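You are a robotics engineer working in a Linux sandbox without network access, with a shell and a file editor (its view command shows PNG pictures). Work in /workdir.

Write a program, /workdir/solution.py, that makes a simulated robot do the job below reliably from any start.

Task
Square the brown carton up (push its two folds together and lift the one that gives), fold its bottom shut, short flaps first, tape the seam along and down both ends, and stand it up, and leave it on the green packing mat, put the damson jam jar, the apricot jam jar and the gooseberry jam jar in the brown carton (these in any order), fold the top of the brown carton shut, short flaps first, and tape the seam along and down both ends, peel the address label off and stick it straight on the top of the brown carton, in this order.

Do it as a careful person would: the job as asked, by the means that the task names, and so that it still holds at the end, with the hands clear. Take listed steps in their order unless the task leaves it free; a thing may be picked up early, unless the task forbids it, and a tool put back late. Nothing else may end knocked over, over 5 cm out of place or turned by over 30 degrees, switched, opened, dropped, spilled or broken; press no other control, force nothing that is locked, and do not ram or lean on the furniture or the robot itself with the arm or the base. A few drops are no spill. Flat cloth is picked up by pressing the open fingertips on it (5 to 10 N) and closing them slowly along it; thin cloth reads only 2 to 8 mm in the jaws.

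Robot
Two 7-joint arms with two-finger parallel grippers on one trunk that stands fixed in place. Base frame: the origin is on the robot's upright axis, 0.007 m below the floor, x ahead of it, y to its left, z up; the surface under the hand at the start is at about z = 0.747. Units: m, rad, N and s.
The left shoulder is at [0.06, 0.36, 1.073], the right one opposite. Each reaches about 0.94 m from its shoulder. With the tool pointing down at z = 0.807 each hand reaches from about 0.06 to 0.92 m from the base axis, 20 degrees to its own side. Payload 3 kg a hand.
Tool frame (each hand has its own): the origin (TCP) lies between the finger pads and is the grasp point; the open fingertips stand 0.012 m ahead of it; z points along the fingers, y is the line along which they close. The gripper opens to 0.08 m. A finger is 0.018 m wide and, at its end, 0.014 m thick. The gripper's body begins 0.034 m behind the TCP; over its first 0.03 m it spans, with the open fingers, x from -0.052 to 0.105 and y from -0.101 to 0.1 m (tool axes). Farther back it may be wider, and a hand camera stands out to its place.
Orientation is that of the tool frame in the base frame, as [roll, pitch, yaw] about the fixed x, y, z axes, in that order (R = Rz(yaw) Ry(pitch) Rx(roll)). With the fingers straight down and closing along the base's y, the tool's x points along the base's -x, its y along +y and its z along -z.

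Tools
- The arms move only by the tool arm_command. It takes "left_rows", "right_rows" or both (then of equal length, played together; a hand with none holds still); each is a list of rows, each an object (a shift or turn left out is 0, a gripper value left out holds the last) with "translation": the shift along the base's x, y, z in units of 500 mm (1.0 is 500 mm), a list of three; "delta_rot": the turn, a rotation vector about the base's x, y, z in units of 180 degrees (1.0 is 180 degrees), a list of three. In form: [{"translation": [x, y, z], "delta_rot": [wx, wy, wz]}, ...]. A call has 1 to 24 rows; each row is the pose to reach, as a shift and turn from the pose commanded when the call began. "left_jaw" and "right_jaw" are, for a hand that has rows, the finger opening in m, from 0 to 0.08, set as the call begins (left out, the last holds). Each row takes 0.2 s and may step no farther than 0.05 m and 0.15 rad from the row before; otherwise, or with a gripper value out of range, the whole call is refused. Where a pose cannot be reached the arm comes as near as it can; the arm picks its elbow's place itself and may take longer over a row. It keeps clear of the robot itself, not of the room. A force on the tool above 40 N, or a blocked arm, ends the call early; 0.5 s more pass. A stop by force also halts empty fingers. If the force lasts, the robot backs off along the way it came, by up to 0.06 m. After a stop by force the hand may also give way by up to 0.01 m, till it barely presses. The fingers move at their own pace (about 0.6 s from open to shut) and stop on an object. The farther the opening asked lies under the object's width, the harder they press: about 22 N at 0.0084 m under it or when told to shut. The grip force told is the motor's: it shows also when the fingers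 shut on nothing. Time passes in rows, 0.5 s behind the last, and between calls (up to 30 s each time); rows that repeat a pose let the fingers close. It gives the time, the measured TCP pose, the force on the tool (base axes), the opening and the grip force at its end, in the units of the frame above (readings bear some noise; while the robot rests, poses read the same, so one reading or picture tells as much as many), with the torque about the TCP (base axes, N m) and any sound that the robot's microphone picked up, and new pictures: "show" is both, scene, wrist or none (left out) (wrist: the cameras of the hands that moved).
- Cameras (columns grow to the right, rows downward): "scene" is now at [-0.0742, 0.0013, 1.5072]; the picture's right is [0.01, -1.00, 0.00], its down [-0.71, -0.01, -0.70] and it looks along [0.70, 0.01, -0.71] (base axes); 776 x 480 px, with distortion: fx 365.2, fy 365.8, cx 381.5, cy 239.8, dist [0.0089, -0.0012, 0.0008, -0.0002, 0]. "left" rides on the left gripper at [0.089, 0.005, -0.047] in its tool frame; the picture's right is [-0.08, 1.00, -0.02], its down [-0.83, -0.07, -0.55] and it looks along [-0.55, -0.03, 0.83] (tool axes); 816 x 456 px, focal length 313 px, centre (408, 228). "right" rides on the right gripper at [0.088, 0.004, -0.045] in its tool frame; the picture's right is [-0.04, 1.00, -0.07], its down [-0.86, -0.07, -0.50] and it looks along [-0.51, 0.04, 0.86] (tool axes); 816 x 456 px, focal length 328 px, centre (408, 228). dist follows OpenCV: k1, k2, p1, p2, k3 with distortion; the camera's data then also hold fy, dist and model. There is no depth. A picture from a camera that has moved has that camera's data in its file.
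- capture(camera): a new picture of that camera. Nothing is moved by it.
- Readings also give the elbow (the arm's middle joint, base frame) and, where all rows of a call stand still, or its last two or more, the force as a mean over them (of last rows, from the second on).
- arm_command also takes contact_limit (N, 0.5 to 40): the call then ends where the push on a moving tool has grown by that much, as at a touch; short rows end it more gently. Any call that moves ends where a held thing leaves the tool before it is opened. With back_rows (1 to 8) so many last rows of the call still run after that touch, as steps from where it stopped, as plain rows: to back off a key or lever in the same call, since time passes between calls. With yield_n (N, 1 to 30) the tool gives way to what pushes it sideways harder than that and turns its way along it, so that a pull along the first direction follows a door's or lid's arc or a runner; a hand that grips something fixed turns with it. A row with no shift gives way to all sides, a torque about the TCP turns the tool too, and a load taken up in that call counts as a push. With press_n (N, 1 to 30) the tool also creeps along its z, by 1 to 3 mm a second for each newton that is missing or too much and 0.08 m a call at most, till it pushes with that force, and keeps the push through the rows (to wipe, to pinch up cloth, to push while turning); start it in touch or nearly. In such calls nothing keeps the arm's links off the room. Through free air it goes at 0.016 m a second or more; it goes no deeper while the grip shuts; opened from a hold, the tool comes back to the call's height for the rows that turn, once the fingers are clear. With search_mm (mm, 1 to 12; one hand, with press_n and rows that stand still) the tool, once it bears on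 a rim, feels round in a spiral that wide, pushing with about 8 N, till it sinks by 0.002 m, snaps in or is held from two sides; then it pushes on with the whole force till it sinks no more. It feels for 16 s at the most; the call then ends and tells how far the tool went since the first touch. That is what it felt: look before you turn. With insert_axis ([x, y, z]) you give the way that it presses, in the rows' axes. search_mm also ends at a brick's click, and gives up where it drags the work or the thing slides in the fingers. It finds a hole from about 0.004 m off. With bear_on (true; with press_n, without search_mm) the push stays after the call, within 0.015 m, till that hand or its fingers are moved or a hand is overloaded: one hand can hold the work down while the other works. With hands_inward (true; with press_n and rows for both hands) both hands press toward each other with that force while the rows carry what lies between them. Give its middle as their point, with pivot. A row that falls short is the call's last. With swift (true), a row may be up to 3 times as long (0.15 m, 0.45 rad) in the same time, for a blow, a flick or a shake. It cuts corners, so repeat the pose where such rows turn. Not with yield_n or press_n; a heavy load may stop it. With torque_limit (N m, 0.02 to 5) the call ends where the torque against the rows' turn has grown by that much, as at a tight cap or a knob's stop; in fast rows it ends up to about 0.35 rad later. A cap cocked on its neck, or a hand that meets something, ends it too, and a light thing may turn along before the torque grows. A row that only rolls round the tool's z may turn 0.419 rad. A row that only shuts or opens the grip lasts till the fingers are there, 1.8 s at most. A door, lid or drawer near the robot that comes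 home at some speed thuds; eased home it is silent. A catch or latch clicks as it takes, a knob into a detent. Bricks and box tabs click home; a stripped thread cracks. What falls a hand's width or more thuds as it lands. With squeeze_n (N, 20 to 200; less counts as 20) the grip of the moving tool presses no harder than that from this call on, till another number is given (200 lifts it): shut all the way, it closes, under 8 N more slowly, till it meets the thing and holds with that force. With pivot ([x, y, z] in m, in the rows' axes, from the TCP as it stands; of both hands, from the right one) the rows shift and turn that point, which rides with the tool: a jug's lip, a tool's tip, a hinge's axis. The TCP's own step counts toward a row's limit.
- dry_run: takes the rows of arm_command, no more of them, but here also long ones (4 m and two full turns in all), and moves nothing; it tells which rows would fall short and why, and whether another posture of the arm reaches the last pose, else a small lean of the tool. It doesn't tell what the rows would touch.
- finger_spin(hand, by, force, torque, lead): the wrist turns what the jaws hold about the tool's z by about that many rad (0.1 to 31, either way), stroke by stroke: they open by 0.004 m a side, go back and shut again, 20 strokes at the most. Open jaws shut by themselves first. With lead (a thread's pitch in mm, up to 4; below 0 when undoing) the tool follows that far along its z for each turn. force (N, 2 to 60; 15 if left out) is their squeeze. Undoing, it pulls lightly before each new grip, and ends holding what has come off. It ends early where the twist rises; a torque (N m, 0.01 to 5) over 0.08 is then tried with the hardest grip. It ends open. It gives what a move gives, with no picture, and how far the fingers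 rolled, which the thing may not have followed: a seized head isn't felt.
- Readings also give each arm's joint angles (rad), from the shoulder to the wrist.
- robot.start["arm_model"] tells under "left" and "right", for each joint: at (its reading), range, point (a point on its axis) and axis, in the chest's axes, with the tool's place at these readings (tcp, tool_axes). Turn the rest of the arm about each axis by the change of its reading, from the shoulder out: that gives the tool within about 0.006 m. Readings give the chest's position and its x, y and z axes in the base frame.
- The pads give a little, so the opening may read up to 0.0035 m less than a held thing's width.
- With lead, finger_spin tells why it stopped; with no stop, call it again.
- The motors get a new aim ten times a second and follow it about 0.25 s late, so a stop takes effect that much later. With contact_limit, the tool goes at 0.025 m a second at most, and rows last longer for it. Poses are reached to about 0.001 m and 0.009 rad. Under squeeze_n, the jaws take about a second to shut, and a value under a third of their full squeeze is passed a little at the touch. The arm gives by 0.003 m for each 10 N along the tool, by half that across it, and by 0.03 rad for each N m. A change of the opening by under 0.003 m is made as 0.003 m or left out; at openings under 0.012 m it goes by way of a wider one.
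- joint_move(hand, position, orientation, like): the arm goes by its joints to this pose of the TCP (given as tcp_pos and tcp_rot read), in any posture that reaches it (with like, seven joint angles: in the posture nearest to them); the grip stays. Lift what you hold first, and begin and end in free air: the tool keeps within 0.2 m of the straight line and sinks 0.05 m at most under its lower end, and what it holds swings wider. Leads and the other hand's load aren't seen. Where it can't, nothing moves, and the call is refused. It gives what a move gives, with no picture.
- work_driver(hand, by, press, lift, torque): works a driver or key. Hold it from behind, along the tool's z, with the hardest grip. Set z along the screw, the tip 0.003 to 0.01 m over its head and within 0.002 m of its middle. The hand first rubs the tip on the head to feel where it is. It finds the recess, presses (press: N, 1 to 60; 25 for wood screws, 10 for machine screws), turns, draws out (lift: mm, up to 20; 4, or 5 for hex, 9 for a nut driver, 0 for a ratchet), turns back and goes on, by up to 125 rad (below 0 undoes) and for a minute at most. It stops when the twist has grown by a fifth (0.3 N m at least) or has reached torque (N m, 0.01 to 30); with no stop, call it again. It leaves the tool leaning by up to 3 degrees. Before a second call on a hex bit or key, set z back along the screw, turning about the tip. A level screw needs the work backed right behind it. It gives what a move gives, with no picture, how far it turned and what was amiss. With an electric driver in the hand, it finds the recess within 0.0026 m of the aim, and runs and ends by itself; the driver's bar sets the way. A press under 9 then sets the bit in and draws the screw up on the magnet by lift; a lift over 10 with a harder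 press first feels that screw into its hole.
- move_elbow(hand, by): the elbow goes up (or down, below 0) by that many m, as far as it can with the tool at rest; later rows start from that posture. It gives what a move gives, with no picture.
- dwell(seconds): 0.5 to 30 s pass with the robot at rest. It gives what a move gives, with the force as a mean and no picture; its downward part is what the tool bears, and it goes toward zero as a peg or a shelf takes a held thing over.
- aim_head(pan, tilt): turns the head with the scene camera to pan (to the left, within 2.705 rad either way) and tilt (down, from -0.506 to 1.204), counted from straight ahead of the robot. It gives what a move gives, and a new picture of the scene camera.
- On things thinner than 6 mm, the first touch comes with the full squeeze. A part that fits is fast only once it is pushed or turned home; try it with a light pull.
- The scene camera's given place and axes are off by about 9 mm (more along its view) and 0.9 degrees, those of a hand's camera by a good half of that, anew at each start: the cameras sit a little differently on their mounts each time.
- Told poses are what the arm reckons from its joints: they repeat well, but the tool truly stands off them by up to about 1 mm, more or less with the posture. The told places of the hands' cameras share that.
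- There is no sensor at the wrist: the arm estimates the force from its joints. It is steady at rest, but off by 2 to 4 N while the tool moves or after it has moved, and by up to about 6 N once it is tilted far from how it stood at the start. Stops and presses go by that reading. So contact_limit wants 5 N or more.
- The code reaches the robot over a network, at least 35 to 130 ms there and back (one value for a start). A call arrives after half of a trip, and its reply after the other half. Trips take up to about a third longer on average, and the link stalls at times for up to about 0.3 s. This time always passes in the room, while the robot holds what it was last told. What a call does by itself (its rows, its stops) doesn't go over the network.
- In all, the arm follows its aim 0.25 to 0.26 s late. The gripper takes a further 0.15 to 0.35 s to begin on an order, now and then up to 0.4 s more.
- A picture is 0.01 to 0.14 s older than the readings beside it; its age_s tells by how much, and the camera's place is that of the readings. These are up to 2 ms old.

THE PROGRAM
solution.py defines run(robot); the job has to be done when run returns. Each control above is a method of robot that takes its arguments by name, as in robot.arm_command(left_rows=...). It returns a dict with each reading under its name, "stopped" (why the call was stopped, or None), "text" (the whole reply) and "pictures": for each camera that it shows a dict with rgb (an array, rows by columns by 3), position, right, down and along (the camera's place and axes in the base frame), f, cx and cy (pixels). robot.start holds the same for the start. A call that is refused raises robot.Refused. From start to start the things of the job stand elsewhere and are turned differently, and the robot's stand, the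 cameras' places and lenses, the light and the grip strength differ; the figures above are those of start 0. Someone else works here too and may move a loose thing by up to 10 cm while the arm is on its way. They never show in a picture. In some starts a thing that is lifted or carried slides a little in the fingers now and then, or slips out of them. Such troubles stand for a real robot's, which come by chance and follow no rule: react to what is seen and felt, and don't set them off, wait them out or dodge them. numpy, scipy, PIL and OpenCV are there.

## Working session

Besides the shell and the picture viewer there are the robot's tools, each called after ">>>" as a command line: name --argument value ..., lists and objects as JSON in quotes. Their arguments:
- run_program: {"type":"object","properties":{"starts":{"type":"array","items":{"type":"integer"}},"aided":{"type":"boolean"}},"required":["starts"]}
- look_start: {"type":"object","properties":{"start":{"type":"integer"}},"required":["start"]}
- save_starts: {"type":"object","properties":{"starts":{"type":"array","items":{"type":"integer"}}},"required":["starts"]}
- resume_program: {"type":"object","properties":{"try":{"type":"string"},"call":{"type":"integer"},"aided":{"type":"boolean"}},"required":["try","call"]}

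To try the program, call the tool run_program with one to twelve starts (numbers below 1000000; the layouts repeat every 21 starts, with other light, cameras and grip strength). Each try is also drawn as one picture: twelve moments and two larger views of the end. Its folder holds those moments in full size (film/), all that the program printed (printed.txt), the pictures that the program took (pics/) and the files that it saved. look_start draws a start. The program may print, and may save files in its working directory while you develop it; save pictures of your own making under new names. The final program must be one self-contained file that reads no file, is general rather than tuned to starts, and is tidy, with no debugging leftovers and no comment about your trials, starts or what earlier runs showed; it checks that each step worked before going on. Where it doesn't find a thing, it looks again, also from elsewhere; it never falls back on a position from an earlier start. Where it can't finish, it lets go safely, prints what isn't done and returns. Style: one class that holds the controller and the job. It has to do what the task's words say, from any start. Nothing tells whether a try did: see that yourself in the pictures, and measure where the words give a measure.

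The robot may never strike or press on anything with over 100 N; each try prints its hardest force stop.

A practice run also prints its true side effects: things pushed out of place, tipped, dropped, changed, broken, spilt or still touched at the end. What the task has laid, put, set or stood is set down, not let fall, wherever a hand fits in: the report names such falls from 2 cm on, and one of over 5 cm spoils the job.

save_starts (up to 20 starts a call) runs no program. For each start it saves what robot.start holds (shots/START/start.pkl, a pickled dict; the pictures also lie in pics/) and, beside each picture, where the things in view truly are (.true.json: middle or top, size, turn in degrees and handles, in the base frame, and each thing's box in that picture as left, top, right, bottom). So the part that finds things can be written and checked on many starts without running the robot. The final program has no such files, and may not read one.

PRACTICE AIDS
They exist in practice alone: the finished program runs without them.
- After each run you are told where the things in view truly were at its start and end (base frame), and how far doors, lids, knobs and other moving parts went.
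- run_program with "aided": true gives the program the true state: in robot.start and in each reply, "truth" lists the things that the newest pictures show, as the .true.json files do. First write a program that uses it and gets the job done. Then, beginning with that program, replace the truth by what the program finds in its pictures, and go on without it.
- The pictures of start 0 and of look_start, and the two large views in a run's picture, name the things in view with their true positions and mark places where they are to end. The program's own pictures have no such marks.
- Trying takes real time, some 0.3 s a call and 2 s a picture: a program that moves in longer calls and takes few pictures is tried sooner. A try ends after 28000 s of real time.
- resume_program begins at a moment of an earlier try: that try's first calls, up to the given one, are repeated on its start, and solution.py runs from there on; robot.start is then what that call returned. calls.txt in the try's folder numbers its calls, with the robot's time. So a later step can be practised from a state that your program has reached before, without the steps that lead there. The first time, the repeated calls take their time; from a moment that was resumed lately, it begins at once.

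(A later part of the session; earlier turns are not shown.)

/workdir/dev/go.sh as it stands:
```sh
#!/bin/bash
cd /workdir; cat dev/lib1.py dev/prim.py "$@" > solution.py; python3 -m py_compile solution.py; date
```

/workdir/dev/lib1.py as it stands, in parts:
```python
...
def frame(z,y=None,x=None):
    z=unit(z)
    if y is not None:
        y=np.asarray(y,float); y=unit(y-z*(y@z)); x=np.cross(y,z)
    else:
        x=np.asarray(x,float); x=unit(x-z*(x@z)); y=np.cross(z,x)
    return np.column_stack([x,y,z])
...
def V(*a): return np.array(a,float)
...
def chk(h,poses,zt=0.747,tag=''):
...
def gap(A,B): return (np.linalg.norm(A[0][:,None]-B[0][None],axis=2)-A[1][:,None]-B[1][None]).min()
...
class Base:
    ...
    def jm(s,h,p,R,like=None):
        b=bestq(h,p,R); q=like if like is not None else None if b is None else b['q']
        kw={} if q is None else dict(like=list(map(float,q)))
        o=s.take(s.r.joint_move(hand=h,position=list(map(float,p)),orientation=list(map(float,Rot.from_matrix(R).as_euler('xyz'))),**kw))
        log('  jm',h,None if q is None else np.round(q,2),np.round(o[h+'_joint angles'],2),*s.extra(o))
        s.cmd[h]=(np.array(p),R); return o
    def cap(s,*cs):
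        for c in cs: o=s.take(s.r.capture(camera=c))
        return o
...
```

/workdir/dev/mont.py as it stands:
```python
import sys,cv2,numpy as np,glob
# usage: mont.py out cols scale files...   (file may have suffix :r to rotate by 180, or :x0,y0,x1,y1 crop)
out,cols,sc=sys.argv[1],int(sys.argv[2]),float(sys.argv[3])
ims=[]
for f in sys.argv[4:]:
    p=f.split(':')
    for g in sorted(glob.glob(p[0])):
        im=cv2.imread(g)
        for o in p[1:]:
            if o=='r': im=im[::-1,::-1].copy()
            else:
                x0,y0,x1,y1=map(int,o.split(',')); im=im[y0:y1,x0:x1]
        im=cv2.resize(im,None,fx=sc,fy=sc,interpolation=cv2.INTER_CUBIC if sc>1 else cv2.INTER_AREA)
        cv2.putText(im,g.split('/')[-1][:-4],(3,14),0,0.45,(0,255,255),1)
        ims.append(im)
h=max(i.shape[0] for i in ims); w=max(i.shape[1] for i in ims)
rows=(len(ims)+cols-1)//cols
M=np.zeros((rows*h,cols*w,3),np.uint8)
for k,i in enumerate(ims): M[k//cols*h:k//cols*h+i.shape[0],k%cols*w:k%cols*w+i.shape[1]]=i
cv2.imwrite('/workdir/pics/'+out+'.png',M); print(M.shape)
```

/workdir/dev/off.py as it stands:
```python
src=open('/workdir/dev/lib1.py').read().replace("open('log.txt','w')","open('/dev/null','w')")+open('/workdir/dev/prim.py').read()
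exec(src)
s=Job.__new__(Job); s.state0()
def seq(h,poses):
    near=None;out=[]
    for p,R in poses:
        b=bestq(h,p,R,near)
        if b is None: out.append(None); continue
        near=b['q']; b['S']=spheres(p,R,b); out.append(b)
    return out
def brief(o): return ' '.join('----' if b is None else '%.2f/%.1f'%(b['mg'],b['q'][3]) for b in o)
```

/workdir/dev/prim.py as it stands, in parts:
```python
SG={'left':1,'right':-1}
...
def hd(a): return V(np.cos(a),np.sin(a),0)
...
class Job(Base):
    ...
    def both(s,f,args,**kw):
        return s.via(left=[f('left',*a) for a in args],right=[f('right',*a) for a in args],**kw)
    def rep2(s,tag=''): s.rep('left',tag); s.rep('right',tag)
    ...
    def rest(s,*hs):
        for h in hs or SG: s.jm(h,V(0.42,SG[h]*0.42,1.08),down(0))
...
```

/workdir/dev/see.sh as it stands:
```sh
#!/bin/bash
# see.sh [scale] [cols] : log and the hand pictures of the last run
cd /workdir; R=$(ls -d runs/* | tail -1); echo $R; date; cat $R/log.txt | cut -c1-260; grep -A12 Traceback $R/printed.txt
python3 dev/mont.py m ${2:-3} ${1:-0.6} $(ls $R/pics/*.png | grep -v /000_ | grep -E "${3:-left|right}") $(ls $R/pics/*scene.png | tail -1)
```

View /workdir/pics/m.png

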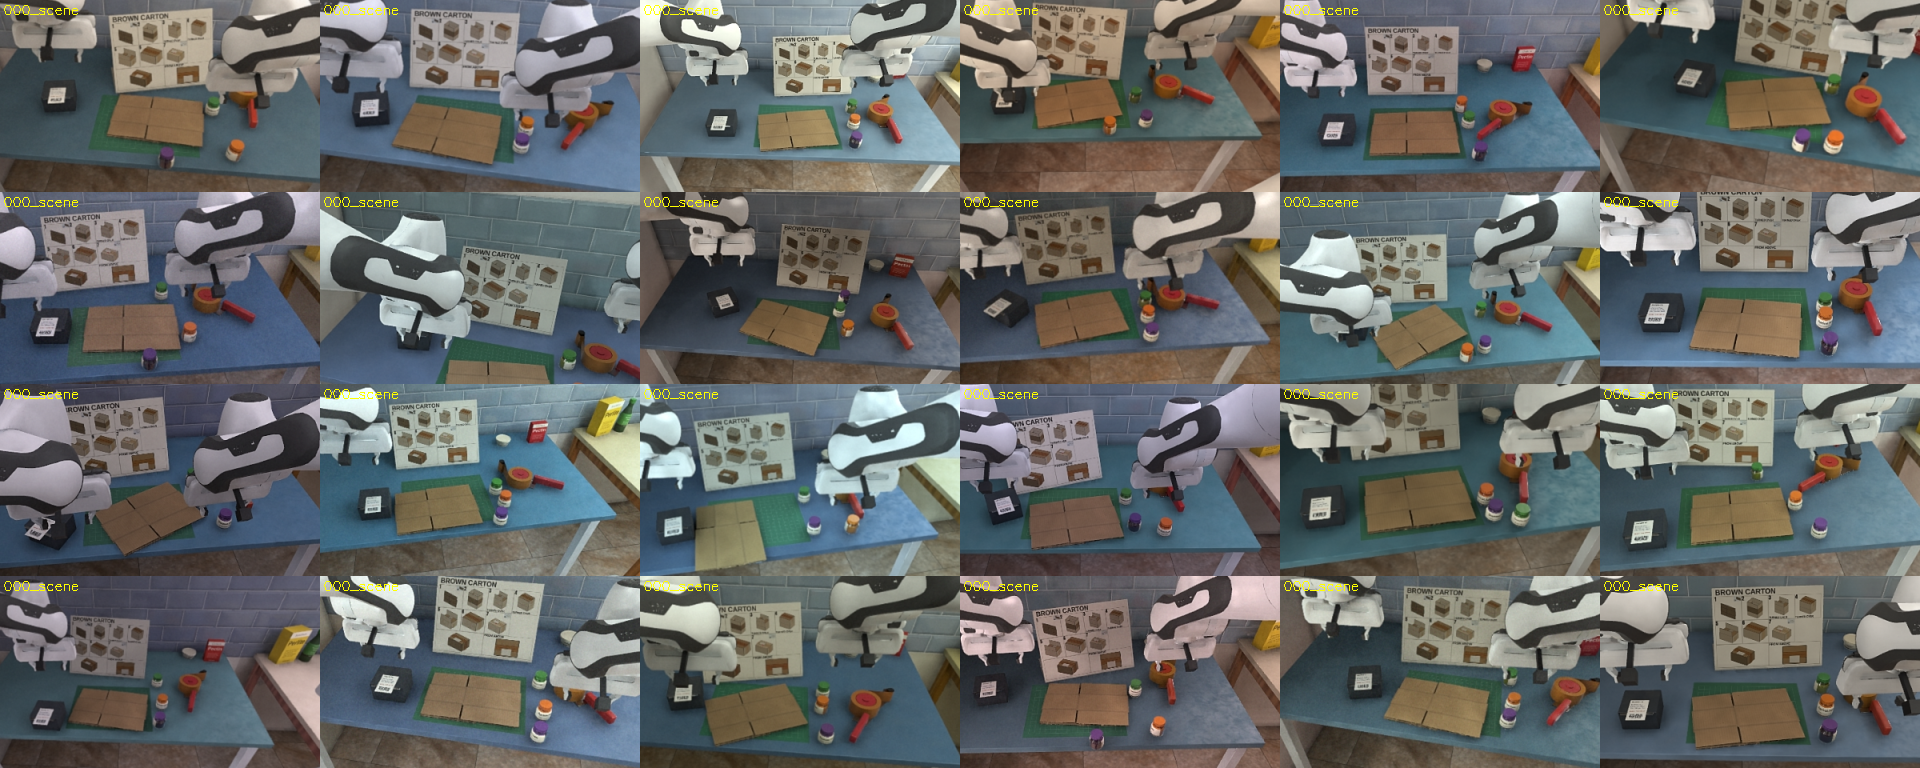

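```bash
cd /workdir && cat > dev/e9.py <<'E'
def vpose(h,x,y,z,az,t):
    o=hd(SG[h]*az*D); return V(x,SG[h]*y,z),frame(-Z*np.cos(t*D)-o*np.sin(t*D),x=o)
VIEWS=[(0.42,0.42,1.08,180,0),(0.56,0.19,1.02,165,0),(0.67,0.2,1.02,90,0),(0.68,0.36,1.02,30,-25),(0.62,0.56,1.04,110,-12)]
def run(robot):
    s=Job(robot); s.rest(); s.cap('scene','left','right')
    for v in VIEWS[1:]:
        s.both(vpose,[v,v],show='wrist'); s.rep2()
E
python3 - <<'E'
exec(open('/workdir/dev/off.py').read()); exec(open('/workdir/dev/e9.py').read())
A=chk('left',[vpose('left',*v) for v in VIEWS]); B=chk('right',[vpose('right',*v) for v in VIEWS])
print([gap(a,b) for a,b in zip(A,B)])
E
dev/go.sh dev/e9.py
```

```text
  q [-0.18 -0.58  0.01  2.61  0.01  1.11 -0.17] mg 0.43 Ez 1.38 armlow 0.433 handlow 0.363 W [0.33 0.4  1.29]
  q [-1.21 -0.01  1.54  2.21  0.02  0.93  0.05] mg 0.83 Ez 1.39 armlow 0.373 handlow 0.303 W [0.48 0.22 1.23]
  q [-0.68  0.55  1.1   1.79 -0.54  1.14 -0.97] mg 1.17 Ez 1.32 armlow 0.373 handlow 0.303 W [0.6  0.25 1.23]
  q [-1.12  0.36  1.21  2.11 -0.93  0.71 -1.95] mg 0.93 Ez 1.36 armlow 0.359 handlow 0.297 W [0.54 0.37 1.19]
  q [-1.16  0.29  0.95  1.91 -0.49  1.13 -1.22] mg 1.13 Ez 1.36 armlow 0.390 handlow 0.322 W [0.55 0.52 1.25]
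  q [-0.18 -0.58  0.01  2.61  0.01  1.11 -0.17] mg 0.43 Ez 1.38 armlow 0.433 handlow 0.363 W [ 0.33 -0.4   1.29]
  q [-1.21 -0.01  1.54  2.21  0.02  0.93  0.05] mg 0.83 Ez 1.39 armlow 0.373 handlow 0.303 W [ 0.48 -0.22  1.23]
  q [-0.68  0.55  1.1   1.79 -0.54  1.14 -0.97] mg 1.17 Ez 1.32 armlow 0.373 handlow 0.303 W [ 0.6  -0.25  1.23]
  q [-1.12  0.36  1.21  2.11 -0.93  0.71 -1.95] mg 0.93 Ez 1.36 armlow 0.359 handlow 0.297 W [ 0.54 -0.37  1.19]
  q [-1.16  0.29  0.95  1.91 -0.49  1.13 -1.22] mg 1.13 Ez 1.36 armlow 0.390 handlow 0.322 W [ 0.55 -0.52  1.25]
[np.float64(0.5000329397220056), np.float64(0.17262824633532747), np.float64(0.258538488205119), np.float64(0.4988636381952924), np.float64(0.7372591551929801)]
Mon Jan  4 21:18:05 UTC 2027
```

>>> run_program --starts '[4,14]' --aided true

```text
start 4: the program ran to its end; ended at 17 s after 9 calls; force stops 0; side effects: none; picture: runs/046_start4/film.png
truly, at the start (base frame, m): brown carton middle [0.727, 0.041, 0.745], turned -90.0 degrees; green packing mat top [0.737, -0.029, 0.743], turned -90.0 degrees; damson jam jar middle [0.593, -0.264, 0.776], turned 98.0 degrees; brown carton inside top [0.685, 0.041, 0.817], turned -90.0 degrees; apricot jam jar middle [0.867, -0.238, 0.776], turned 166.0 degrees; gooseberry jam jar middle [0.765, -0.251, 0.776], turned -151.0 degrees; address label middle [0.668, 0.266, 0.818], turned -90.0 degrees; label feeder middle [0.707, 0.266, 0.781], turned -90.0 degrees; brown carton left bottom flap middle [0.647, 0.071, 0.751], turned to 0.0 degrees (shut 90.0, open 0.0); brown carton left wall middle [0.727, 0.071, 0.751], turned to 2.0 degrees (shut 90.0, open 0.0); brown carton front bottom flap middle [0.643, 0.041, 0.745], turned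 to 0.0 degrees (shut 90.0, open 0.0); brown carton left top flap middle [0.807, 0.071, 0.751], turned to 0.0 degrees (shut 90.0, open 0.0); brown carton front top flap middle [0.811, 0.041, 0.745], turned to 0.0 degrees (shut 90.0, open 0.0); brown carton back bottom flap middle [0.644, -0.099, 0.754], turned to 0.0 degrees (shut 90.0, open 0.0); brown carton back wall middle [0.727, -0.099, 0.754], turned to 178.0 degrees (shut 90.0, open 0.0)
truly, at the end (base frame, m): green packing mat top [0.737, -0.029, 0.743], turned -90.0 degrees; damson jam jar middle [0.593, -0.264, 0.776], turned 98.0 degrees; brown carton inside top [0.685, 0.041, 0.817], turned -90.0 degrees; apricot jam jar middle [0.867, -0.238, 0.776], turned 166.0 degrees; gooseberry jam jar middle [0.765, -0.251, 0.776], turned -151.0 degrees; address label middle [0.668, 0.266, 0.818], turned -90.0 degrees; red tape gun middle [0.786, -0.381, 0.772], turned -49.0 degrees; label feeder middle [0.707, 0.266, 0.781], turned -90.0 degrees
truly, parts that move: brown carton left bottom flap turns from 90 (shut) to 0 (open) degrees: 0 at the start, 0 to 0 on the way, 0 at the end; brown carton left wall turns from 90 (shut) to 0 (open) degrees: 2 at the start, 2 to 2 on the way, 2 at the end; brown carton front bottom flap turns from 90 (shut) to 0 (open) degrees: 0 at the start, 0 to 0 on the way, 0 at the end; brown carton left top flap turns from 90 (shut) to 0 (open) degrees: 0 at the start, 0 to 0 on the way, 0 at the end; brown carton front top flap turns from 90 (shut) to 0 (open) degrees: 0 at the start, 0 to 0 on the way, 0 at the end; brown carton back bottom flap turns from 90 (shut) to 0 (open) degrees: 0 at the start, 0 to 0 on the way, 0 at the end; brown carton back wall turns from 90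 (shut) to 0 (open) degrees: 178 at the start, 178 to 178 on the way, 178 at the end; brown carton back top flap turns from 90 (shut) to 0 (open) degrees: 0 at the start, 0 to 0 on the way, 0 at the end

start 14: the program ran to its end; ended at 14 s after 9 calls; force stops 0; side effects: none; picture: runs/046_start14/film.png
truly, at the start (base frame, m): green packing mat top [0.742, 0.028, 0.747], turned -84.0 degrees; damson jam jar middle [0.662, -0.191, 0.779], turned -125.0 degrees; brown carton inside top [0.743, 0.186, 0.821], turned -172.0 degrees; apricot jam jar middle [0.66, -0.336, 0.779], turned 88.0 degrees; gooseberry jam jar middle [0.853, -0.18, 0.779], turned -105.0 degrees; address label middle [0.648, 0.315, 0.822], turned -78.0 degrees; label feeder middle [0.687, 0.324, 0.785], turned -78.0 degrees; brown carton back bottom flap middle [0.598, 0.207, 0.758], turned to 0.0 degrees (shut 90.0, open 0.0); brown carton right bottom flap middle [0.569, 0.199, 0.751], turned to -0.0 degrees (shut 90.0, open 0.0); brown carton back wall middle [0.61, 0.125, 0.758], turned to 178.0 degrees (shut 90.0, open 0.0); brown carton right wall middle [0.58, 0.12, 0.751], turned to 2.0 degrees (shut 90.0, open 0.0); brown carton front bottom flap middle [0.737, 0.227, 0.749], turned to 0.0 degrees (shut 90.0, open 0.0); brown carton left bottom flap middle [0.767, 0.228, 0.755], turned to 0.0 degrees (shut 90.0, open 0.0); brown carton back top flap middle [0.622, 0.042, 0.758], turned to 0.0 degrees (shut 90.0, open 0.0); brown carton right top flap middle [0.592, 0.041, 0.751], turned to -0.0 degrees (shut 90.0, open 0.0); brown carton left wall middle [0.778, 0.149, 0.755], turned to 2.0 degrees (shut 90.0, open 0.0)
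truly, at the end (base frame, m): green packing mat top [0.742, 0.028, 0.747], turned -84.0 degrees; damson jam jar middle [0.662, -0.191, 0.779], turned -125.0 degrees; brown carton inside top [0.743, 0.186, 0.821], turned -172.0 degrees; apricot jam jar middle [0.66, -0.336, 0.779], turned 88.0 degrees; gooseberry jam jar middle [0.853, -0.18, 0.779], turned -105.0 degrees; address label middle [0.648, 0.315, 0.822], turned -78.0 degrees; label feeder middle [0.687, 0.324, 0.785], turned -78.0 degrees; red tape gun middle [0.857, -0.361, 0.776], turned 3.0 degrees
truly, parts that move: brown carton back bottom flap turns from 90 (shut) to 0 (open) degrees: 0 at the start, 0 to 0 on the way, 0 at the end; brown carton right bottom flap turns from 90 (shut) to 0 (open) degrees: -0 at the start, -0 to -0 on the way, -0 at the end; brown carton back wall turns from 90 (shut) to 0 (open) degrees: 178 at the start, 178 to 178 on the way, 178 at the end; brown carton right wall turns from 90 (shut) to 0 (open) degrees: 2 at the start, 2 to 2 on the way, 2 at the end; brown carton front bottom flap turns from 90 (shut) to 0 (open) degrees: 0 at the start, 0 to 0 on the way, 0 at the end; brown carton left bottom flap turns from 90 (shut) to 0 (open) degrees: 0 at the start, 0 to 0 on the way, 0 at the end; brown carton back top flap turns from 90 (shut) to 0 (open) degrees: 0 at the start, 0 to 0 on the way, 0 at the end; brown carton right top flap turns from 90 (shut) to 0 (open) degrees: -0 at the start, -0 to -0 on the way, -0 at the end
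```

```bash
cd /workdir && dev/see.sh 0.55 4 'left|right'
```

```text
runs/046_start4
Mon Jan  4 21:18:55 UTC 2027
  jm left [-0.18 -0.58  0.01  2.61  0.01  1.11 -0.17] [-0.17 -0.58  0.    2.61  0.    1.12 -0.17]
  jm right [-0.18 -0.58  0.01  2.61  0.01  1.11 -0.17] [-0.18 -0.58  0.01  2.61  0.    1.11 -0.16]
6  l [0.56 0.19 1.02] e [ 0.2 -0.2  0.4] F [0.3, -0.3, 0.0] w 0.0799 0.0 q [ 0.   0.   0.3  2.2 -0.   0.9  0.1]
6  r [ 0.56 -0.19  1.02] e [0.  0.3 0.4] F [-0.6, 0.9, 0.7] w 0.0799 0.0 q [ 0.   0.   0.3  2.2 -0.   0.9  0.1]
7  l [0.67 0.2  1.02] e [0. 0. 0.] F [-0.8, 0.9, 0.4] w 0.0799 0.1 q [-0.   0.3  0.3  1.8 -0.1  1.  -1.2]
7  r [ 0.671 -0.2    1.021] e [0.6 0.3 1. ] F [0.4, 0.9, 1.2] w 0.0799 0.0 q [-0.   0.3  0.3  1.8 -0.1  1.  -1.2]
8  l [0.68 0.36 1.02] e [ 0.3 -0.4  0.1] F [0.6, 0.9, 0.0] w 0.0799 0.1 q [-0.2  0.1  0.2  2.2 -0.5  0.5 -2.2]
8  r [ 0.681 -0.36   1.019] e [ 0.9 -0.1 -0.7] F [-0.7, 1.5, -0.6] w 0.0799 0.1 q [-0.2  0.1  0.2  2.2 -0.5  0.5 -2.2]
9  l [0.62 0.56 1.04] e [ 0.   0.2 -0.2] F [0.4, 0.2, -0.1] w 0.0799 0.2 q [-0.3  0.2  0.   1.9 -0.2  1.1 -1.4]
9  r [ 0.62  -0.561  1.04 ] e [ 0.2 -0.8  0.2] F [0.2, 0.6, -2.0] w 0.0799 0.1 q [-0.3  0.2  0.   1.9 -0.2  1.1 -1.4]
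(792, 1796, 3)
```

View /workdir/pics/m.png

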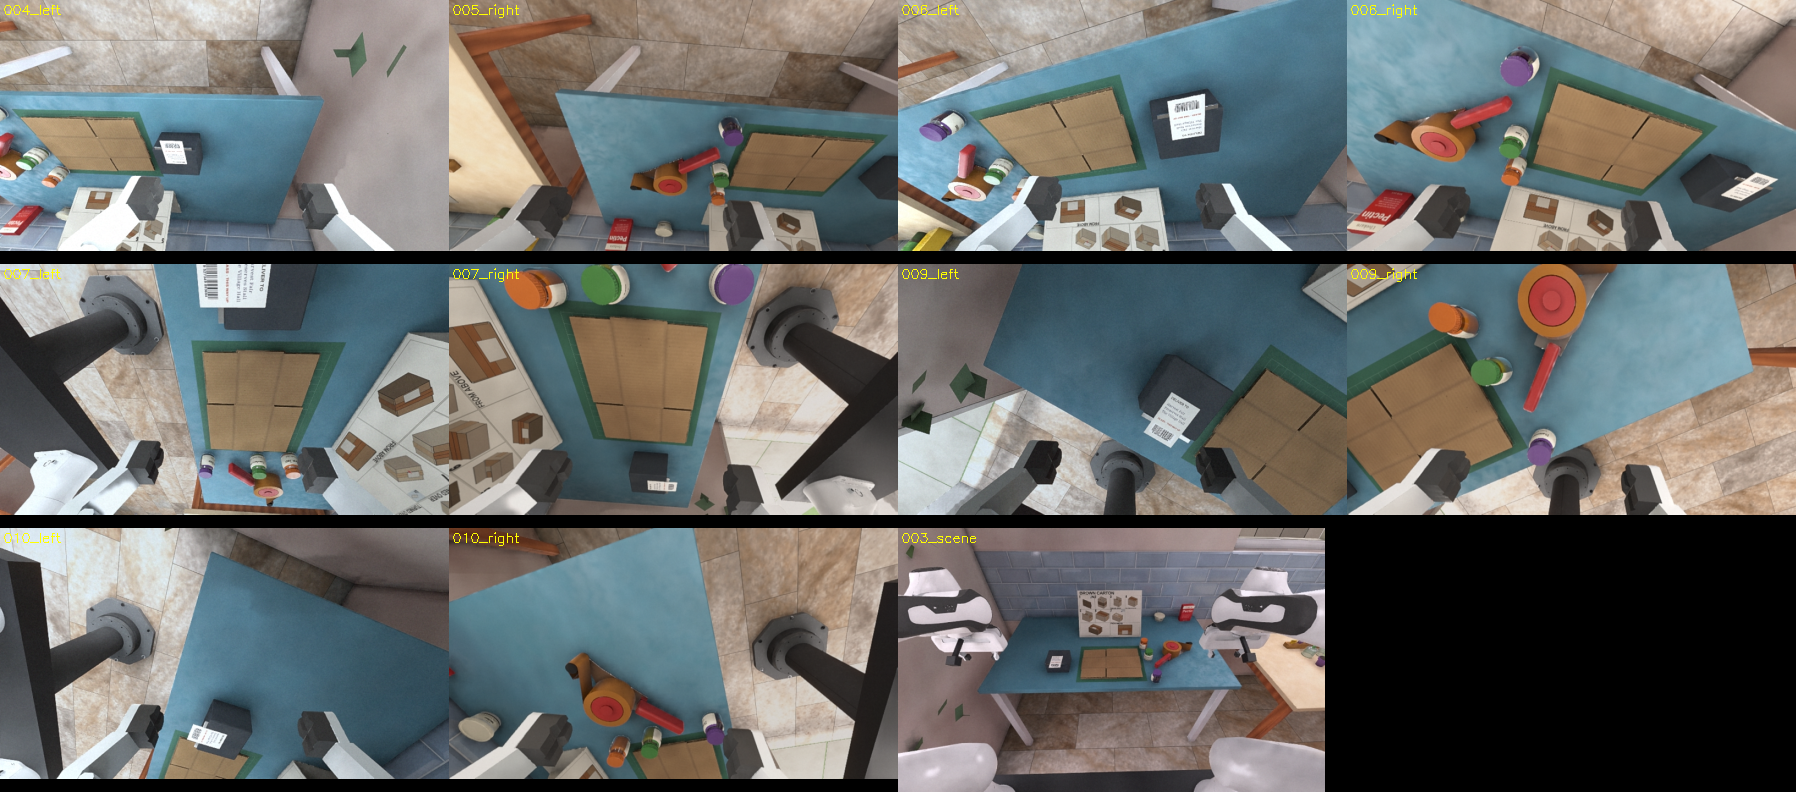

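```bash
cd /workdir
cat > dev/e9.py <<'E'
def vpose(h,x,y,z,az,t):
    o=hd(SG[h]*az*D); return V(x,SG[h]*y,z),frame(-Z*np.cos(t*D)-o*np.sin(t*D),x=o)
VIEWS=[(0.5,0.42,1.1,180,10),(0.56,0.19,1.02,165,0),(0.68,0.24,1.03,30,-15),(0.64,0.24,1.08,90,15)]
def run(robot):
    s=Job(robot)
    for h in SG: s.jm(h,*vpose(h,*VIEWS[0]))
    for i,v in enumerate(VIEWS): s.both(vpose,[v,v],show='wrist' if i else 'both')
E
dev/go.sh dev/e9.py
```

```text
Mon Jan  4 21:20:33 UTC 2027
```

>>> run_program --starts '[42,43,44,45,46,47,48,49,50,51,52]' --aided true

```text
start 42: the program ran to its end; ended at 14 s after 6 calls; force stops 0; side effects: none; picture: runs/047_start42/film.png
truly, at the start (base frame, m): brown carton middle [0.743, -0.018, 0.749], turned -99.0 degrees; green packing mat top [0.713, -0.044, 0.747], turned -95.0 degrees; damson jam jar middle [0.518, -0.104, 0.779], turned 65.0 degrees; brown carton inside top [0.701, -0.011, 0.82], turned -99.0 degrees; apricot jam jar middle [0.553, -0.331, 0.779], turned 151.0 degrees; gooseberry jam jar middle [0.771, -0.297, 0.779], turned -94.0 degrees; address label middle [0.778, 0.288, 0.822], turned -85.0 degrees; brown carton left bottom flap middle [0.669, 0.025, 0.755], turned to 0.0 degrees (shut 90.0, open 0.0); brown carton front bottom flap middle [0.66, -0.004, 0.749], turned to 0.0 degrees (shut 90.0, open 0.0); brown carton left wall middle [0.748, 0.012, 0.755], turned to 2.0 degrees (shut 90.0, open 0.0); label feeder middle [0.818, 0.292, 0.784], turned -85.0 degrees; brown carton right bottom flap middle [0.636, -0.173, 0.751], turned to -0.0 degrees (shut 90.0, open 0.0); brown carton back bottom flap middle [0.637, -0.142, 0.757], turned to 0.0 degrees (shut 90.0, open 0.0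); brown carton right wall middle [0.715, -0.186, 0.751], turned to 2.0 degrees (shut 90.0, open 0.0); brown carton left top flap middle [0.827, -0.002, 0.755], turned to 0.0 degrees (shut 90.0, open 0.0); brown carton back wall middle [0.72, -0.156, 0.757], turned to 178.0 degrees (shut 90.0, open 0.0)
truly, at the end (base frame, m): brown carton middle [0.743, -0.018, 0.749], turned -99.0 degrees; green packing mat top [0.713, -0.044, 0.747], turned -95.0 degrees; damson jam jar middle [0.518, -0.104, 0.779], turned 65.0 degrees; brown carton inside top [0.701, -0.011, 0.82], turned -99.0 degrees; apricot jam jar middle [0.553, -0.331, 0.779], turned 151.0 degrees; gooseberry jam jar middle [0.771, -0.297, 0.779], turned -94.0 degrees; address label middle [0.778, 0.288, 0.822], turned -85.0 degrees; brown carton right bottom flap middle [0.636, -0.173, 0.751], turned to -0.0 degrees (shut 90.0, open 0.0); brown carton back bottom flap middle [0.637, -0.142, 0.757], turned to 0.0 degrees (shut 90.0, open 0.0); brown carton back wall middle [0.72, -0.156, 0.757], turned to 178.0 degrees (shut 90.0, open 0.0); label feeder middle [0.818, 0.292, 0.784], turned -85.0 degrees; brown carton back top flap middle [0.803, -0.17, 0.757], turned to 0.0 degrees (shut 90.0, open 0.0); brown carton left bottom flap middle [0.669, 0.025, 0.755], turned to 0.0 degrees (shut 90.0, open 0.0); brown carton front bottom flap middle [0.66, -0.004, 0.749], turned to 0.0 degrees (shut 90.0, open 0.0); brown carton left wall middle [0.748, 0.012, 0.755], turned to 2.0 degrees (shut 90.0, open 0.0); red tape gun middle [0.828, -0.441, 0.776], turned -13.0 degrees
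truly, parts that move: brown carton left bottom flap turns from 90 (shut) to 0 (open) degrees: 0 at the start, 0 to 0 on the way, 0 at the end; brown carton front bottom flap turns from 90 (shut) to 0 (open) degrees: 0 at the start, 0 to 0 on the way, 0 at the end; brown carton left wall turns from 90 (shut) to 0 (open) degrees: 2 at the start, 2 to 2 on the way, 2 at the end; brown carton right bottom flap turns from 90 (shut) to 0 (open) degrees: -0 at the start, -0 to -0 on the way, -0 at the end; brown carton back bottom flap turns from 90 (shut) to 0 (open) degrees: 0 at the start, 0 to 0 on the way, 0 at the end; brown carton right wall turns from 90 (shut) to 0 (open) degrees: 2 at the start, 2 to 2 on the way, 2 at the end; brown carton left top flap turns from 90 (shut) to 0 (open) degrees: 0 at the start, 0 to 0 on the way, 0 at the end; brown carton back wall turns from 90 (shut) to 0 (open) degrees: 178 at the start, 178 to 178 on the way, 178 at the end

start 43: the program ran to its end; ended at 14 s after 6 calls; force stops 0; side effects: none; picture: runs/047_start43/film.png
truly, at the start (base frame, m): brown carton middle [0.743, 0.088, 0.751], turned -101.0 degrees; green packing mat top [0.766, -0.019, 0.749], turned -96.0 degrees; damson jam jar middle [0.657, -0.217, 0.78], turned -118.0 degrees; brown carton inside top [0.701, 0.096, 0.823], turned -101.0 degrees; apricot jam jar middle [0.74, -0.244, 0.78], turned -144.0 degrees; gooseberry jam jar middle [0.887, -0.251, 0.78], turned 4.0 degrees; address label middle [0.75, 0.293, 0.824], turned -79.0 degrees; label feeder middle [0.789, 0.301, 0.787], turned -79.0 degrees; brown carton left bottom flap middle [0.67, 0.133, 0.757], turned to 0.0 degrees (shut 90.0, open 0.0); brown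 carton right bottom flap middle [0.631, -0.063, 0.753], turned to -0.0 degrees (shut 90.0, open 0.0); brown carton back bottom flap middle [0.633, -0.033, 0.76], turned to 0.0 degrees (shut 90.0, open 0.0); brown carton front bottom flap middle [0.66, 0.104, 0.751], turned to 0.0 degrees (shut 90.0, open 0.0); brown carton left wall middle [0.748, 0.117, 0.757], turned to 2.0 degrees (shut 90.0, open 0.0); brown carton right wall middle [0.709, -0.079, 0.753], turned to 2.0 degrees (shut 90.0, open 0.0); brown carton back wall middle [0.715, -0.049, 0.76], turned to 178.0 degrees (shut 90.0, open 0.0); brown carton left top flap middle [0.827, 0.102, 0.757], turned to 0.0 degrees (shut 90.0, open 0.0)
truly, at the end (base frame, m): brown carton middle [0.743, 0.088, 0.751], turned -101.0 degrees; green packing mat top [0.766, -0.019, 0.749], turned -96.0 degrees; damson jam jar middle [0.657, -0.217, 0.78], turned -118.0 degrees; brown carton inside top [0.701, 0.096, 0.823], turned -101.0 degrees; apricot jam jar middle [0.74, -0.244, 0.78], turned -144.0 degrees; gooseberry jam jar middle [0.887, -0.251, 0.78], turned 4.0 degrees; address label middle [0.75, 0.293, 0.824], turned -79.0 degrees; label feeder middle [0.789, 0.301, 0.787], turned -79.0 degrees; brown carton left bottom flap middle [0.67, 0.133, 0.757], turned to 0.0 degrees (shut 90.0, open 0.0); brown carton front bottom flap middle [0.66, 0.104, 0.751], turned to 0.0 degrees (shut 90.0, open 0.0); brown carton left wall middle [0.748, 0.117, 0.757], turned to 2.0 degrees (shut 90.0, open 0.0); brown carton right wall middle [0.709, -0.079, 0.753], turned to 2.0 degrees (shut 90.0, open 0.0); brown carton right bottom flap middle [0.631, -0.063, 0.753], turned to -0.0 degrees (shut 90.0, open 0.0);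 brown carton back wall middle [0.715, -0.049, 0.76], turned to 178.0 degrees (shut 90.0, open 0.0); brown carton back bottom flap middle [0.633, -0.033, 0.76], turned to 0.0 degrees (shut 90.0, open 0.0); brown carton right top flap middle [0.787, -0.095, 0.753], turned to -0.0 degrees (shut 90.0, open 0.0)
truly, parts that move: brown carton left bottom flap turns from 90 (shut) to 0 (open) degrees: 0 at the start, 0 to 0 on the way, 0 at the end; brown carton right bottom flap turns from 90 (shut) to 0 (open) degrees: -0 at the start, -0 to -0 on the way, -0 at the end; brown carton back bottom flap turns from 90 (shut) to 0 (open) degrees: 0 at the start, 0 to 0 on the way, 0 at the end; brown carton front bottom flap turns from 90 (shut) to 0 (open) degrees: 0 at the start, 0 to 0 on the way, 0 at the end; brown carton left wall turns from 90 (shut) to 0 (open) degrees: 2 at the start, 2 to 2 on the way, 2 at the end; brown carton right wall turns from 90 (shut) to 0 (open) degrees: 2 at the start, 2 to 2 on the way, 2 at the end; brown carton back wall turns from 90 (shut) to 0 (open) degrees: 178 at the start, 178 to 178 on the way, 178 at the end; brown carton left top flap turns from 90 (shut) to 0 (open) degrees: 0 at the start, 0 to 0 on the way, 0 at the end

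start 44: the program ran to its end; ended at 13 s after 6 calls; force stops 0; side effects: none; picture: runs/047_start44/film.png
truly, at the start (base frame, m): brown carton middle [0.718, -0.063, 0.746], turned -87.0 degrees; green packing mat top [0.755, -0.143, 0.745], turned -95.0 degrees; damson jam jar middle [0.612, -0.372, 0.777], turned 48.0 degrees; brown carton inside top [0.676, -0.065, 0.818], turned -87.0 degrees; apricot jam jar middle [0.726, -0.4, 0.777], turned -106.0 degrees; gooseberry jam jar middle [0.841, -0.422, 0.777], turned 93.0 degrees; address label middle [0.702, 0.202, 0.82], turned -94.0 degrees; brown carton left bottom flap middle [0.637, -0.036, 0.753], turned to 0.0 degrees (shut 90.0, open 0.0); brown carton front bottom flap middle [0.634, -0.067, 0.746], turned to 0.0 degrees (shut 90.0, open 0.0); brown carton left wall middle [0.716, -0.033, 0.753], turned to 2.0 degrees (shut 90.0, open 0.0); label feeder middle [0.741, 0.199, 0.782], turned -94.0 degrees; brown carton right bottom flap middle [0.646, -0.236, 0.749], turned to -0.0 degrees (shut 90.0, open 0.0); brown carton back bottom flap middle [0.64, -0.206, 0.755], turned to 0.0 degrees (shut 90.0, open 0.0); brown carton left top flap middle [0.796, -0.029, 0.753], turned to 0.0 degrees (shut 90.0, open 0.0); brown carton back wall middle [0.724, -0.203, 0.755], turned to 178.0 degrees (shut 90.0, open 0.0); brown carton front top flap middle [0.802, -0.059, 0.746], turned to 0.0 degrees (shut 90.0, open 0.0)
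truly, at the end (base frame, m): brown carton middle [0.718, -0.063, 0.746], turned -87.0 degrees; green packing mat top [0.755, -0.143, 0.745], turned -95.0 degrees; damson jam jar middle [0.612, -0.372, 0.777], turned 48.0 degrees; brown carton inside top [0.676, -0.065, 0.818], turned -87.0 degrees; apricot jam jar middle [0.726, -0.4, 0.777], turned -106.0 degrees; gooseberry jam jar middle [0.841, -0.422, 0.777], turned 93.0 degrees; address label middle [0.702, 0.202, 0.82], turned -94.0 degrees; label feeder middle [0.741, 0.199, 0.782], turned -94.0 degrees; brown carton back bottom flap middle [0.64, -0.206, 0.755], turned to 0.0 degrees (shut 90.0, open 0.0); brown carton right bottom flap middle [0.646, -0.236, 0.749], turned to -0.0 degrees (shut 90.0, open 0.0); brown carton back wall middle [0.724, -0.203, 0.755], turned to 178.0 degrees (shut 90.0, open 0.0); brown carton back top flap middle [0.808, -0.199, 0.755], turned to 0.0 degrees (shut 90.0, open 0.0); brown carton front bottom flap middle [0.634, -0.067, 0.746], turned to 0.0 degrees (shut 90.0, open 0.0); brown carton left bottom flap middle [0.637, -0.036, 0.753], turned to 0.0 degrees (shut 90.0, open 0.0); brown carton left wall middle [0.716, -0.033, 0.753], turned to 2.0 degrees (shut 90.0, open 0.0); brown carton front top flap middle [0.802, -0.059, 0.746], turned to 0.0 degrees (shut 90.0, open 0.0)
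truly, parts that move: brown carton left bottom flap turns from 90 (shut) to 0 (open) degrees: 0 at the start, 0 to 0 on the way, 0 at the end; brown carton front bottom flap turns from 90 (shut) to 0 (open) degrees: 0 at the start, 0 to 0 on the way, 0 at the end; brown carton left wall turns from 90 (shut) to 0 (open) degrees: 2 at the start, 2 to 2 on the way, 2 at the end; brown carton right bottom flap turns from 90 (shut) to 0 (open) degrees: -0 at the start, -0 to -0 on the way, -0 at the end; brown carton back bottom flap turns from 90 (shut) to 0 (open) degrees: 0 at the start, 0 to 0 on the way, 0 at the end; brown carton left top flap turns from 90 (shut) to 0 (open) degrees: 0 at the start, 0 to 0 on the way, 0 at the end; brown carton back wall turns from 90 (shut) to 0 (open) degrees: 178 at the start, 178 to 178 on the way, 178 at the end; brown carton front top flap turns from 90 (shut) to 0 (open) degrees: 0 at the start, 0 to 0 on the way, 0 at the end

start 45: the program ran to its end; ended at 14 s after 6 calls; force stops 0; side effects: none; picture: runs/047_start45/film.png
truly, at the start (base frame, m): brown carton middle [0.7, 0.054, 0.751], turned -83.0 degrees; green packing mat top [0.711, -0.038, 0.75], turned -93.0 degrees; damson jam jar middle [0.569, -0.276, 0.78], turned -53.0 degrees; brown carton inside top [0.658, 0.049, 0.823], turned -83.0 degrees; apricot jam jar middle [0.543, -0.133, 0.78], turned 35.0 degrees; gooseberry jam jar middle [0.703, -0.263, 0.78], turned 76.0 degrees; address label middle [0.667, 0.258, 0.825], turned -91.0 degrees; label feeder middle [0.707, 0.257, 0.787], turned -91.0 degrees; brown carton left bottom flap middle [0.617, 0.074, 0.758], turned to 0.0 degrees (shut 90.0, open 0.0); brown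 carton left wall middle [0.696, 0.084, 0.758], turned to 2.0 degrees (shut 90.0, open 0.0); brown carton front bottom flap middle [0.617, 0.043, 0.751], turned to 0.0 degrees (shut 90.0, open 0.0); brown carton left top flap middle [0.776, 0.094, 0.758], turned to 0.0 degrees (shut 90.0, open 0.0); brown carton right bottom flap middle [0.643, -0.125, 0.754], turned to -0.0 degrees (shut 90.0, open 0.0); brown carton back bottom flap middle [0.635, -0.095, 0.76], turned to 0.0 degrees (shut 90.0, open 0.0); brown carton front top flap middle [0.783, 0.065, 0.751], turned to 0.0 degrees (shut 90.0, open 0.0); red tape gun middle [0.736, -0.446, 0.779], turned 49.0 degrees
truly, at the end (base frame, m): brown carton middle [0.7, 0.054, 0.751], turned -83.0 degrees; green packing mat top [0.711, -0.038, 0.75], turned -93.0 degrees; damson jam jar middle [0.569, -0.276, 0.78], turned -53.0 degrees; brown carton inside top [0.658, 0.049, 0.823], turned -83.0 degrees; apricot jam jar middle [0.543, -0.133, 0.78], turned 35.0 degrees; gooseberry jam jar middle [0.703, -0.263, 0.78], turned 76.0 degrees; address label middle [0.667, 0.258, 0.825], turned -91.0 degrees; label feeder middle [0.707, 0.257, 0.787], turned -91.0 degrees; brown carton right bottom flap middle [0.643, -0.125, 0.754], turned to -0.0 degrees (shut 90.0, open 0.0); brown carton back bottom flap middle [0.635, -0.095, 0.76], turned to 0.0 degrees (shut 90.0, open 0.0); brown carton right wall middle [0.722, -0.115, 0.754], turned to 2.0 degrees (shut 90.0, open 0.0); brown carton left wall middle [0.696, 0.084, 0.758], turned to 2.0 degrees (shut 90.0, open 0.0); brown carton left bottom flap middle [0.617, 0.074, 0.758], turned to 0.0 degrees (shut 90.0, open 0.0); brown carton back wall middle [0.718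, -0.084, 0.76], turned to 178.0 degrees (shut 90.0, open 0.0); red tape gun middle [0.736, -0.446, 0.779], turned 49.0 degrees; brown carton left top flap middle [0.776, 0.094, 0.758], turned to 0.0 degrees (shut 90.0, open 0.0)
truly, parts that move: brown carton left bottom flap turns from 90 (shut) to 0 (open) degrees: 0 at the start, 0 to 0 on the way, 0 at the end; brown carton left wall turns from 90 (shut) to 0 (open) degrees: 2 at the start, 2 to 2 on the way, 2 at the end; brown carton front bottom flap turns from 90 (shut) to 0 (open) degrees: 0 at the start, 0 to 0 on the way, 0 at the end; brown carton left top flap turns from 90 (shut) to 0 (open) degrees: 0 at the start, 0 to 0 on the way, 0 at the end; brown carton right bottom flap turns from 90 (shut) to 0 (open) degrees: -0 at the start, -0 to -0 on the way, -0 at the end; brown carton back bottom flap turns from 90 (shut) to 0 (open) degrees: 0 at the start, 0 to 0 on the way, 0 at the end; brown carton front top flap turns from 90 (shut) to 0 (open) degrees: 0 at the start, 0 to 0 on the way, 0 at the end; brown carton right wall turns from 90 (shut) to 0 (open) degrees: 2 at the start, 2 to 2 on the way, 2 at the end

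start 46: the program ran to its end; ended at 14 s after 6 calls; force stops 0; side effects: none; picture: runs/047_start46/film.png
truly, at the start (base frame, m): brown carton middle [0.727, 0.041, 0.745], turned -90.0 degrees; green packing mat top [0.737, -0.029, 0.743], turned -90.0 degrees; damson jam jar middle [0.593, -0.264, 0.776], turned 98.0 degrees; brown carton inside top [0.685, 0.04, 0.817], turned -90.0 degrees; apricot jam jar middle [0.867, -0.238, 0.776], turned 166.0 degrees; gooseberry jam jar middle [0.765, -0.251, 0.776], turned -152.0 degrees; address label middle [0.668, 0.265, 0.818], turned -90.0 degrees; label feeder middle [0.708, 0.266, 0.781], turned -90.0 degrees; brown carton left bottom flap middle [0.647, 0.071, 0.751], turned to 0.0 degrees (shut 90.0, open 0.0); brown carton front bottom flap middle [0.643, 0.04, 0.745], turned to 0.0 degrees (shut 90.0, open 0.0); brown carton left wall middle [0.727, 0.071, 0.751], turned to 2.0 degrees (shut 90.0, open 0.0); brown carton left top flap middle [0.807, 0.071, 0.751], turned to 0.0 degrees (shut 90.0, open 0.0); brown carton back bottom flap middle [0.643, -0.1, 0.754], turned to 0.0 degrees (shut 90.0, open 0.0); brown carton front top flap middle [0.811, 0.041, 0.745], turned to 0.0 degrees (shut 90.0, open 0.0); brown carton back wall middle [0.727, -0.099, 0.754], turned to 178.0 degrees (shut 90.0, open 0.0); brown carton back top flap middle [0.811, -0.099, 0.754], turned to 0.0 degrees (shut 90.0, open 0.0)
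truly, at the end (base frame, m): brown carton middle [0.727, 0.041, 0.745], turned -90.0 degrees; green packing mat top [0.737, -0.029, 0.743], turned -90.0 degrees; damson jam jar middle [0.593, -0.264, 0.776], turned 98.0 degrees; brown carton inside top [0.685, 0.04, 0.817], turned -90.0 degrees; apricot jam jar middle [0.867, -0.238, 0.776], turned 166.0 degrees; gooseberry jam jar middle [0.765, -0.251, 0.776], turned -152.0 degrees; address label middle [0.668, 0.265, 0.818], turned -90.0 degrees; label feeder middle [0.708, 0.266, 0.781], turned -90.0 degrees; brown carton right bottom flap middle [0.647, -0.13, 0.747], turned to -0.0 degrees (shut 90.0, open 0.0); brown carton back bottom flap middle [0.643, -0.1, 0.754], turned to 0.0 degrees (shut 90.0, open 0.0); brown carton right wall middle [0.727, -0.13, 0.747], turned to 2.0 degrees (shut 90.0, open 0.0); brown carton back wall middle [0.727, -0.099, 0.754], turned to 178.0 degrees (shut 90.0, open 0.0); brown carton left bottom flap middle [0.647, 0.071, 0.751], turned to 0.0 degrees (shut 90.0, open 0.0); brown carton left wall middle [0.727, 0.071, 0.751], turned to 2.0 degrees (shut 90.0, open 0.0); red tape gun middle [0.786, -0.381, 0.772], turned -49.0 degrees; brown carton right top flap middle [0.807, -0.129, 0.747], turned to -0.0 degrees (shut 90.0, open 0.0)
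truly, parts that move: brown carton left bottom flap turns from 90 (shut) to 0 (open) degrees: 0 at the start, 0 to 0 on the way, 0 at the end; brown carton front bottom flap turns from 90 (shut) to 0 (open) degrees: 0 at the start, 0 to 0 on the way, 0 at the end; brown carton left wall turns from 90 (shut) to 0 (open) degrees: 2 at the start, 2 to 2 on the way, 2 at the end; brown carton left top flap turns from 90 (shut) to 0 (open) degrees: 0 at the start, 0 to 0 on the way, 0 at the end; brown carton back bottom flap turns from 90 (shut) to 0 (open) degrees: 0 at the start, 0 to 0 on the way, 0 at the end; brown carton front top flap turns from 90 (shut) to 0 (open) degrees: 0 at the start, 0 to 0 on the way, 0 at the end; brown carton back wall turns from 90 (shut) to 0 (open) degrees: 178 at the start, 178 to 178 on the way, 178 at the end; brown carton back top flap turns from 90 (shut) to 0 (open) degrees: 0 at the start, 0 to 0 on the way, 0 at the end

start 47: the program ran to its end; ended at 15 s after 6 calls; force stops 0; side effects: none; picture: runs/047_start47/film.png
truly, at the start (base frame, m): brown carton middle [0.703, 0.12, 0.738], turned -73.0 degrees; green packing mat top [0.723, 0.076, 0.736], turned -90.0 degrees; damson jam jar middle [0.545, -0.049, 0.769], turned 165.0 degrees; brown carton inside top [0.663, 0.108, 0.81], turned -73.0 degrees; apricot jam jar middle [0.559, -0.144, 0.769], turned -129.0 degrees; gooseberry jam jar middle [0.832, -0.143, 0.769], turned 106.0 degrees; address label middle [0.706, 0.353, 0.811], turned -94.0 degrees; label feeder middle [0.746, 0.35, 0.774], turned -94.0 degrees; brown carton left bottom flap middle [0.618, 0.126, 0.744], turned to 0.0 degrees (shut 90.0, open 0.0); brown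 carton left wall middle [0.695, 0.149, 0.744], turned to 2.0 degrees (shut 90.0, open 0.0); brown carton front bottom flap middle [0.623, 0.096, 0.738], turned to 0.0 degrees (shut 90.0, open 0.0); brown carton back bottom flap middle [0.663, -0.038, 0.747], turned to 0.0 degrees (shut 90.0, open 0.0); brown carton left top flap middle [0.771, 0.172, 0.744], turned to 0.0 degrees (shut 90.0, open 0.0); red tape gun middle [0.74, -0.27, 0.765], turned 26.0 degrees; brown carton front top flap middle [0.784, 0.144, 0.738], turned to 0.0 degrees (shut 90.0, open 0.0); brown carton back wall middle [0.743, -0.014, 0.747], turned to 178.0 degrees (shut 90.0, open 0.0)
truly, at the end (base frame, m): brown carton middle [0.703, 0.12, 0.738], turned -73.0 degrees; green packing mat top [0.723, 0.076, 0.736], turned -90.0 degrees; damson jam jar middle [0.545, -0.049, 0.769], turned 165.0 degrees; brown carton inside top [0.663, 0.108, 0.81], turned -73.0 degrees; apricot jam jar middle [0.559, -0.144, 0.769], turned -129.0 degrees; gooseberry jam jar middle [0.832, -0.143, 0.769], turned 106.0 degrees; address label middle [0.706, 0.353, 0.811], turned -94.0 degrees; red tape gun middle [0.74, -0.27, 0.765], turned 26.0 degrees; label feeder middle [0.746, 0.35, 0.774], turned -94.0 degrees; brown carton left wall middle [0.695, 0.149, 0.744], turned to 2.0 degrees (shut 90.0, open 0.0); brown carton left bottom flap middle [0.618, 0.126, 0.744], turned to 0.0 degrees (shut 90.0, open 0.0); brown carton left top flap middle [0.771, 0.172, 0.744], turned to 0.0 degrees (shut 90.0, open 0.0); brown carton front bottom flap middle [0.623, 0.096, 0.738], turned to 0.0 degrees (shut 90.0, open 0.0); brown carton right bottom flap middle [0.676, -0.066, 0.741], turned to -0.0 degrees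 (shut 90.0, open 0.0); brown carton front top flap middle [0.784, 0.144, 0.738], turned to 0.0 degrees (shut 90.0, open 0.0); brown carton back bottom flap middle [0.663, -0.038, 0.747], turned to 0.0 degrees (shut 90.0, open 0.0)
truly, parts that move: brown carton left bottom flap turns from 90 (shut) to 0 (open) degrees: 0 at the start, 0 to 0 on the way, 0 at the end; brown carton left wall turns from 90 (shut) to 0 (open) degrees: 2 at the start, 2 to 2 on the way, 2 at the end; brown carton front bottom flap turns from 90 (shut) to 0 (open) degrees: 0 at the start, 0 to 0 on the way, 0 at the end; brown carton back bottom flap turns from 90 (shut) to 0 (open) degrees: 0 at the start, 0 to 0 on the way, 0 at the end; brown carton left top flap turns from 90 (shut) to 0 (open) degrees: 0 at the start, 0 to 0 on the way, 0 at the end; brown carton front top flap turns from 90 (shut) to 0 (open) degrees: 0 at the start, 0 to 0 on the way, 0 at the end; brown carton back wall turns from 90 (shut) to 0 (open) degrees: 178 at the start, 178 to 178 on the way, 178 at the end; brown carton back top flap turns from 90 (shut) to 0 (open) degrees: 0 at the start, 0 to 0 on the way, 0 at the end

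start 48: the program ran to its end; ended at 14 s after 6 calls; force stops 0; side effects: none; picture: runs/047_start48/film.png
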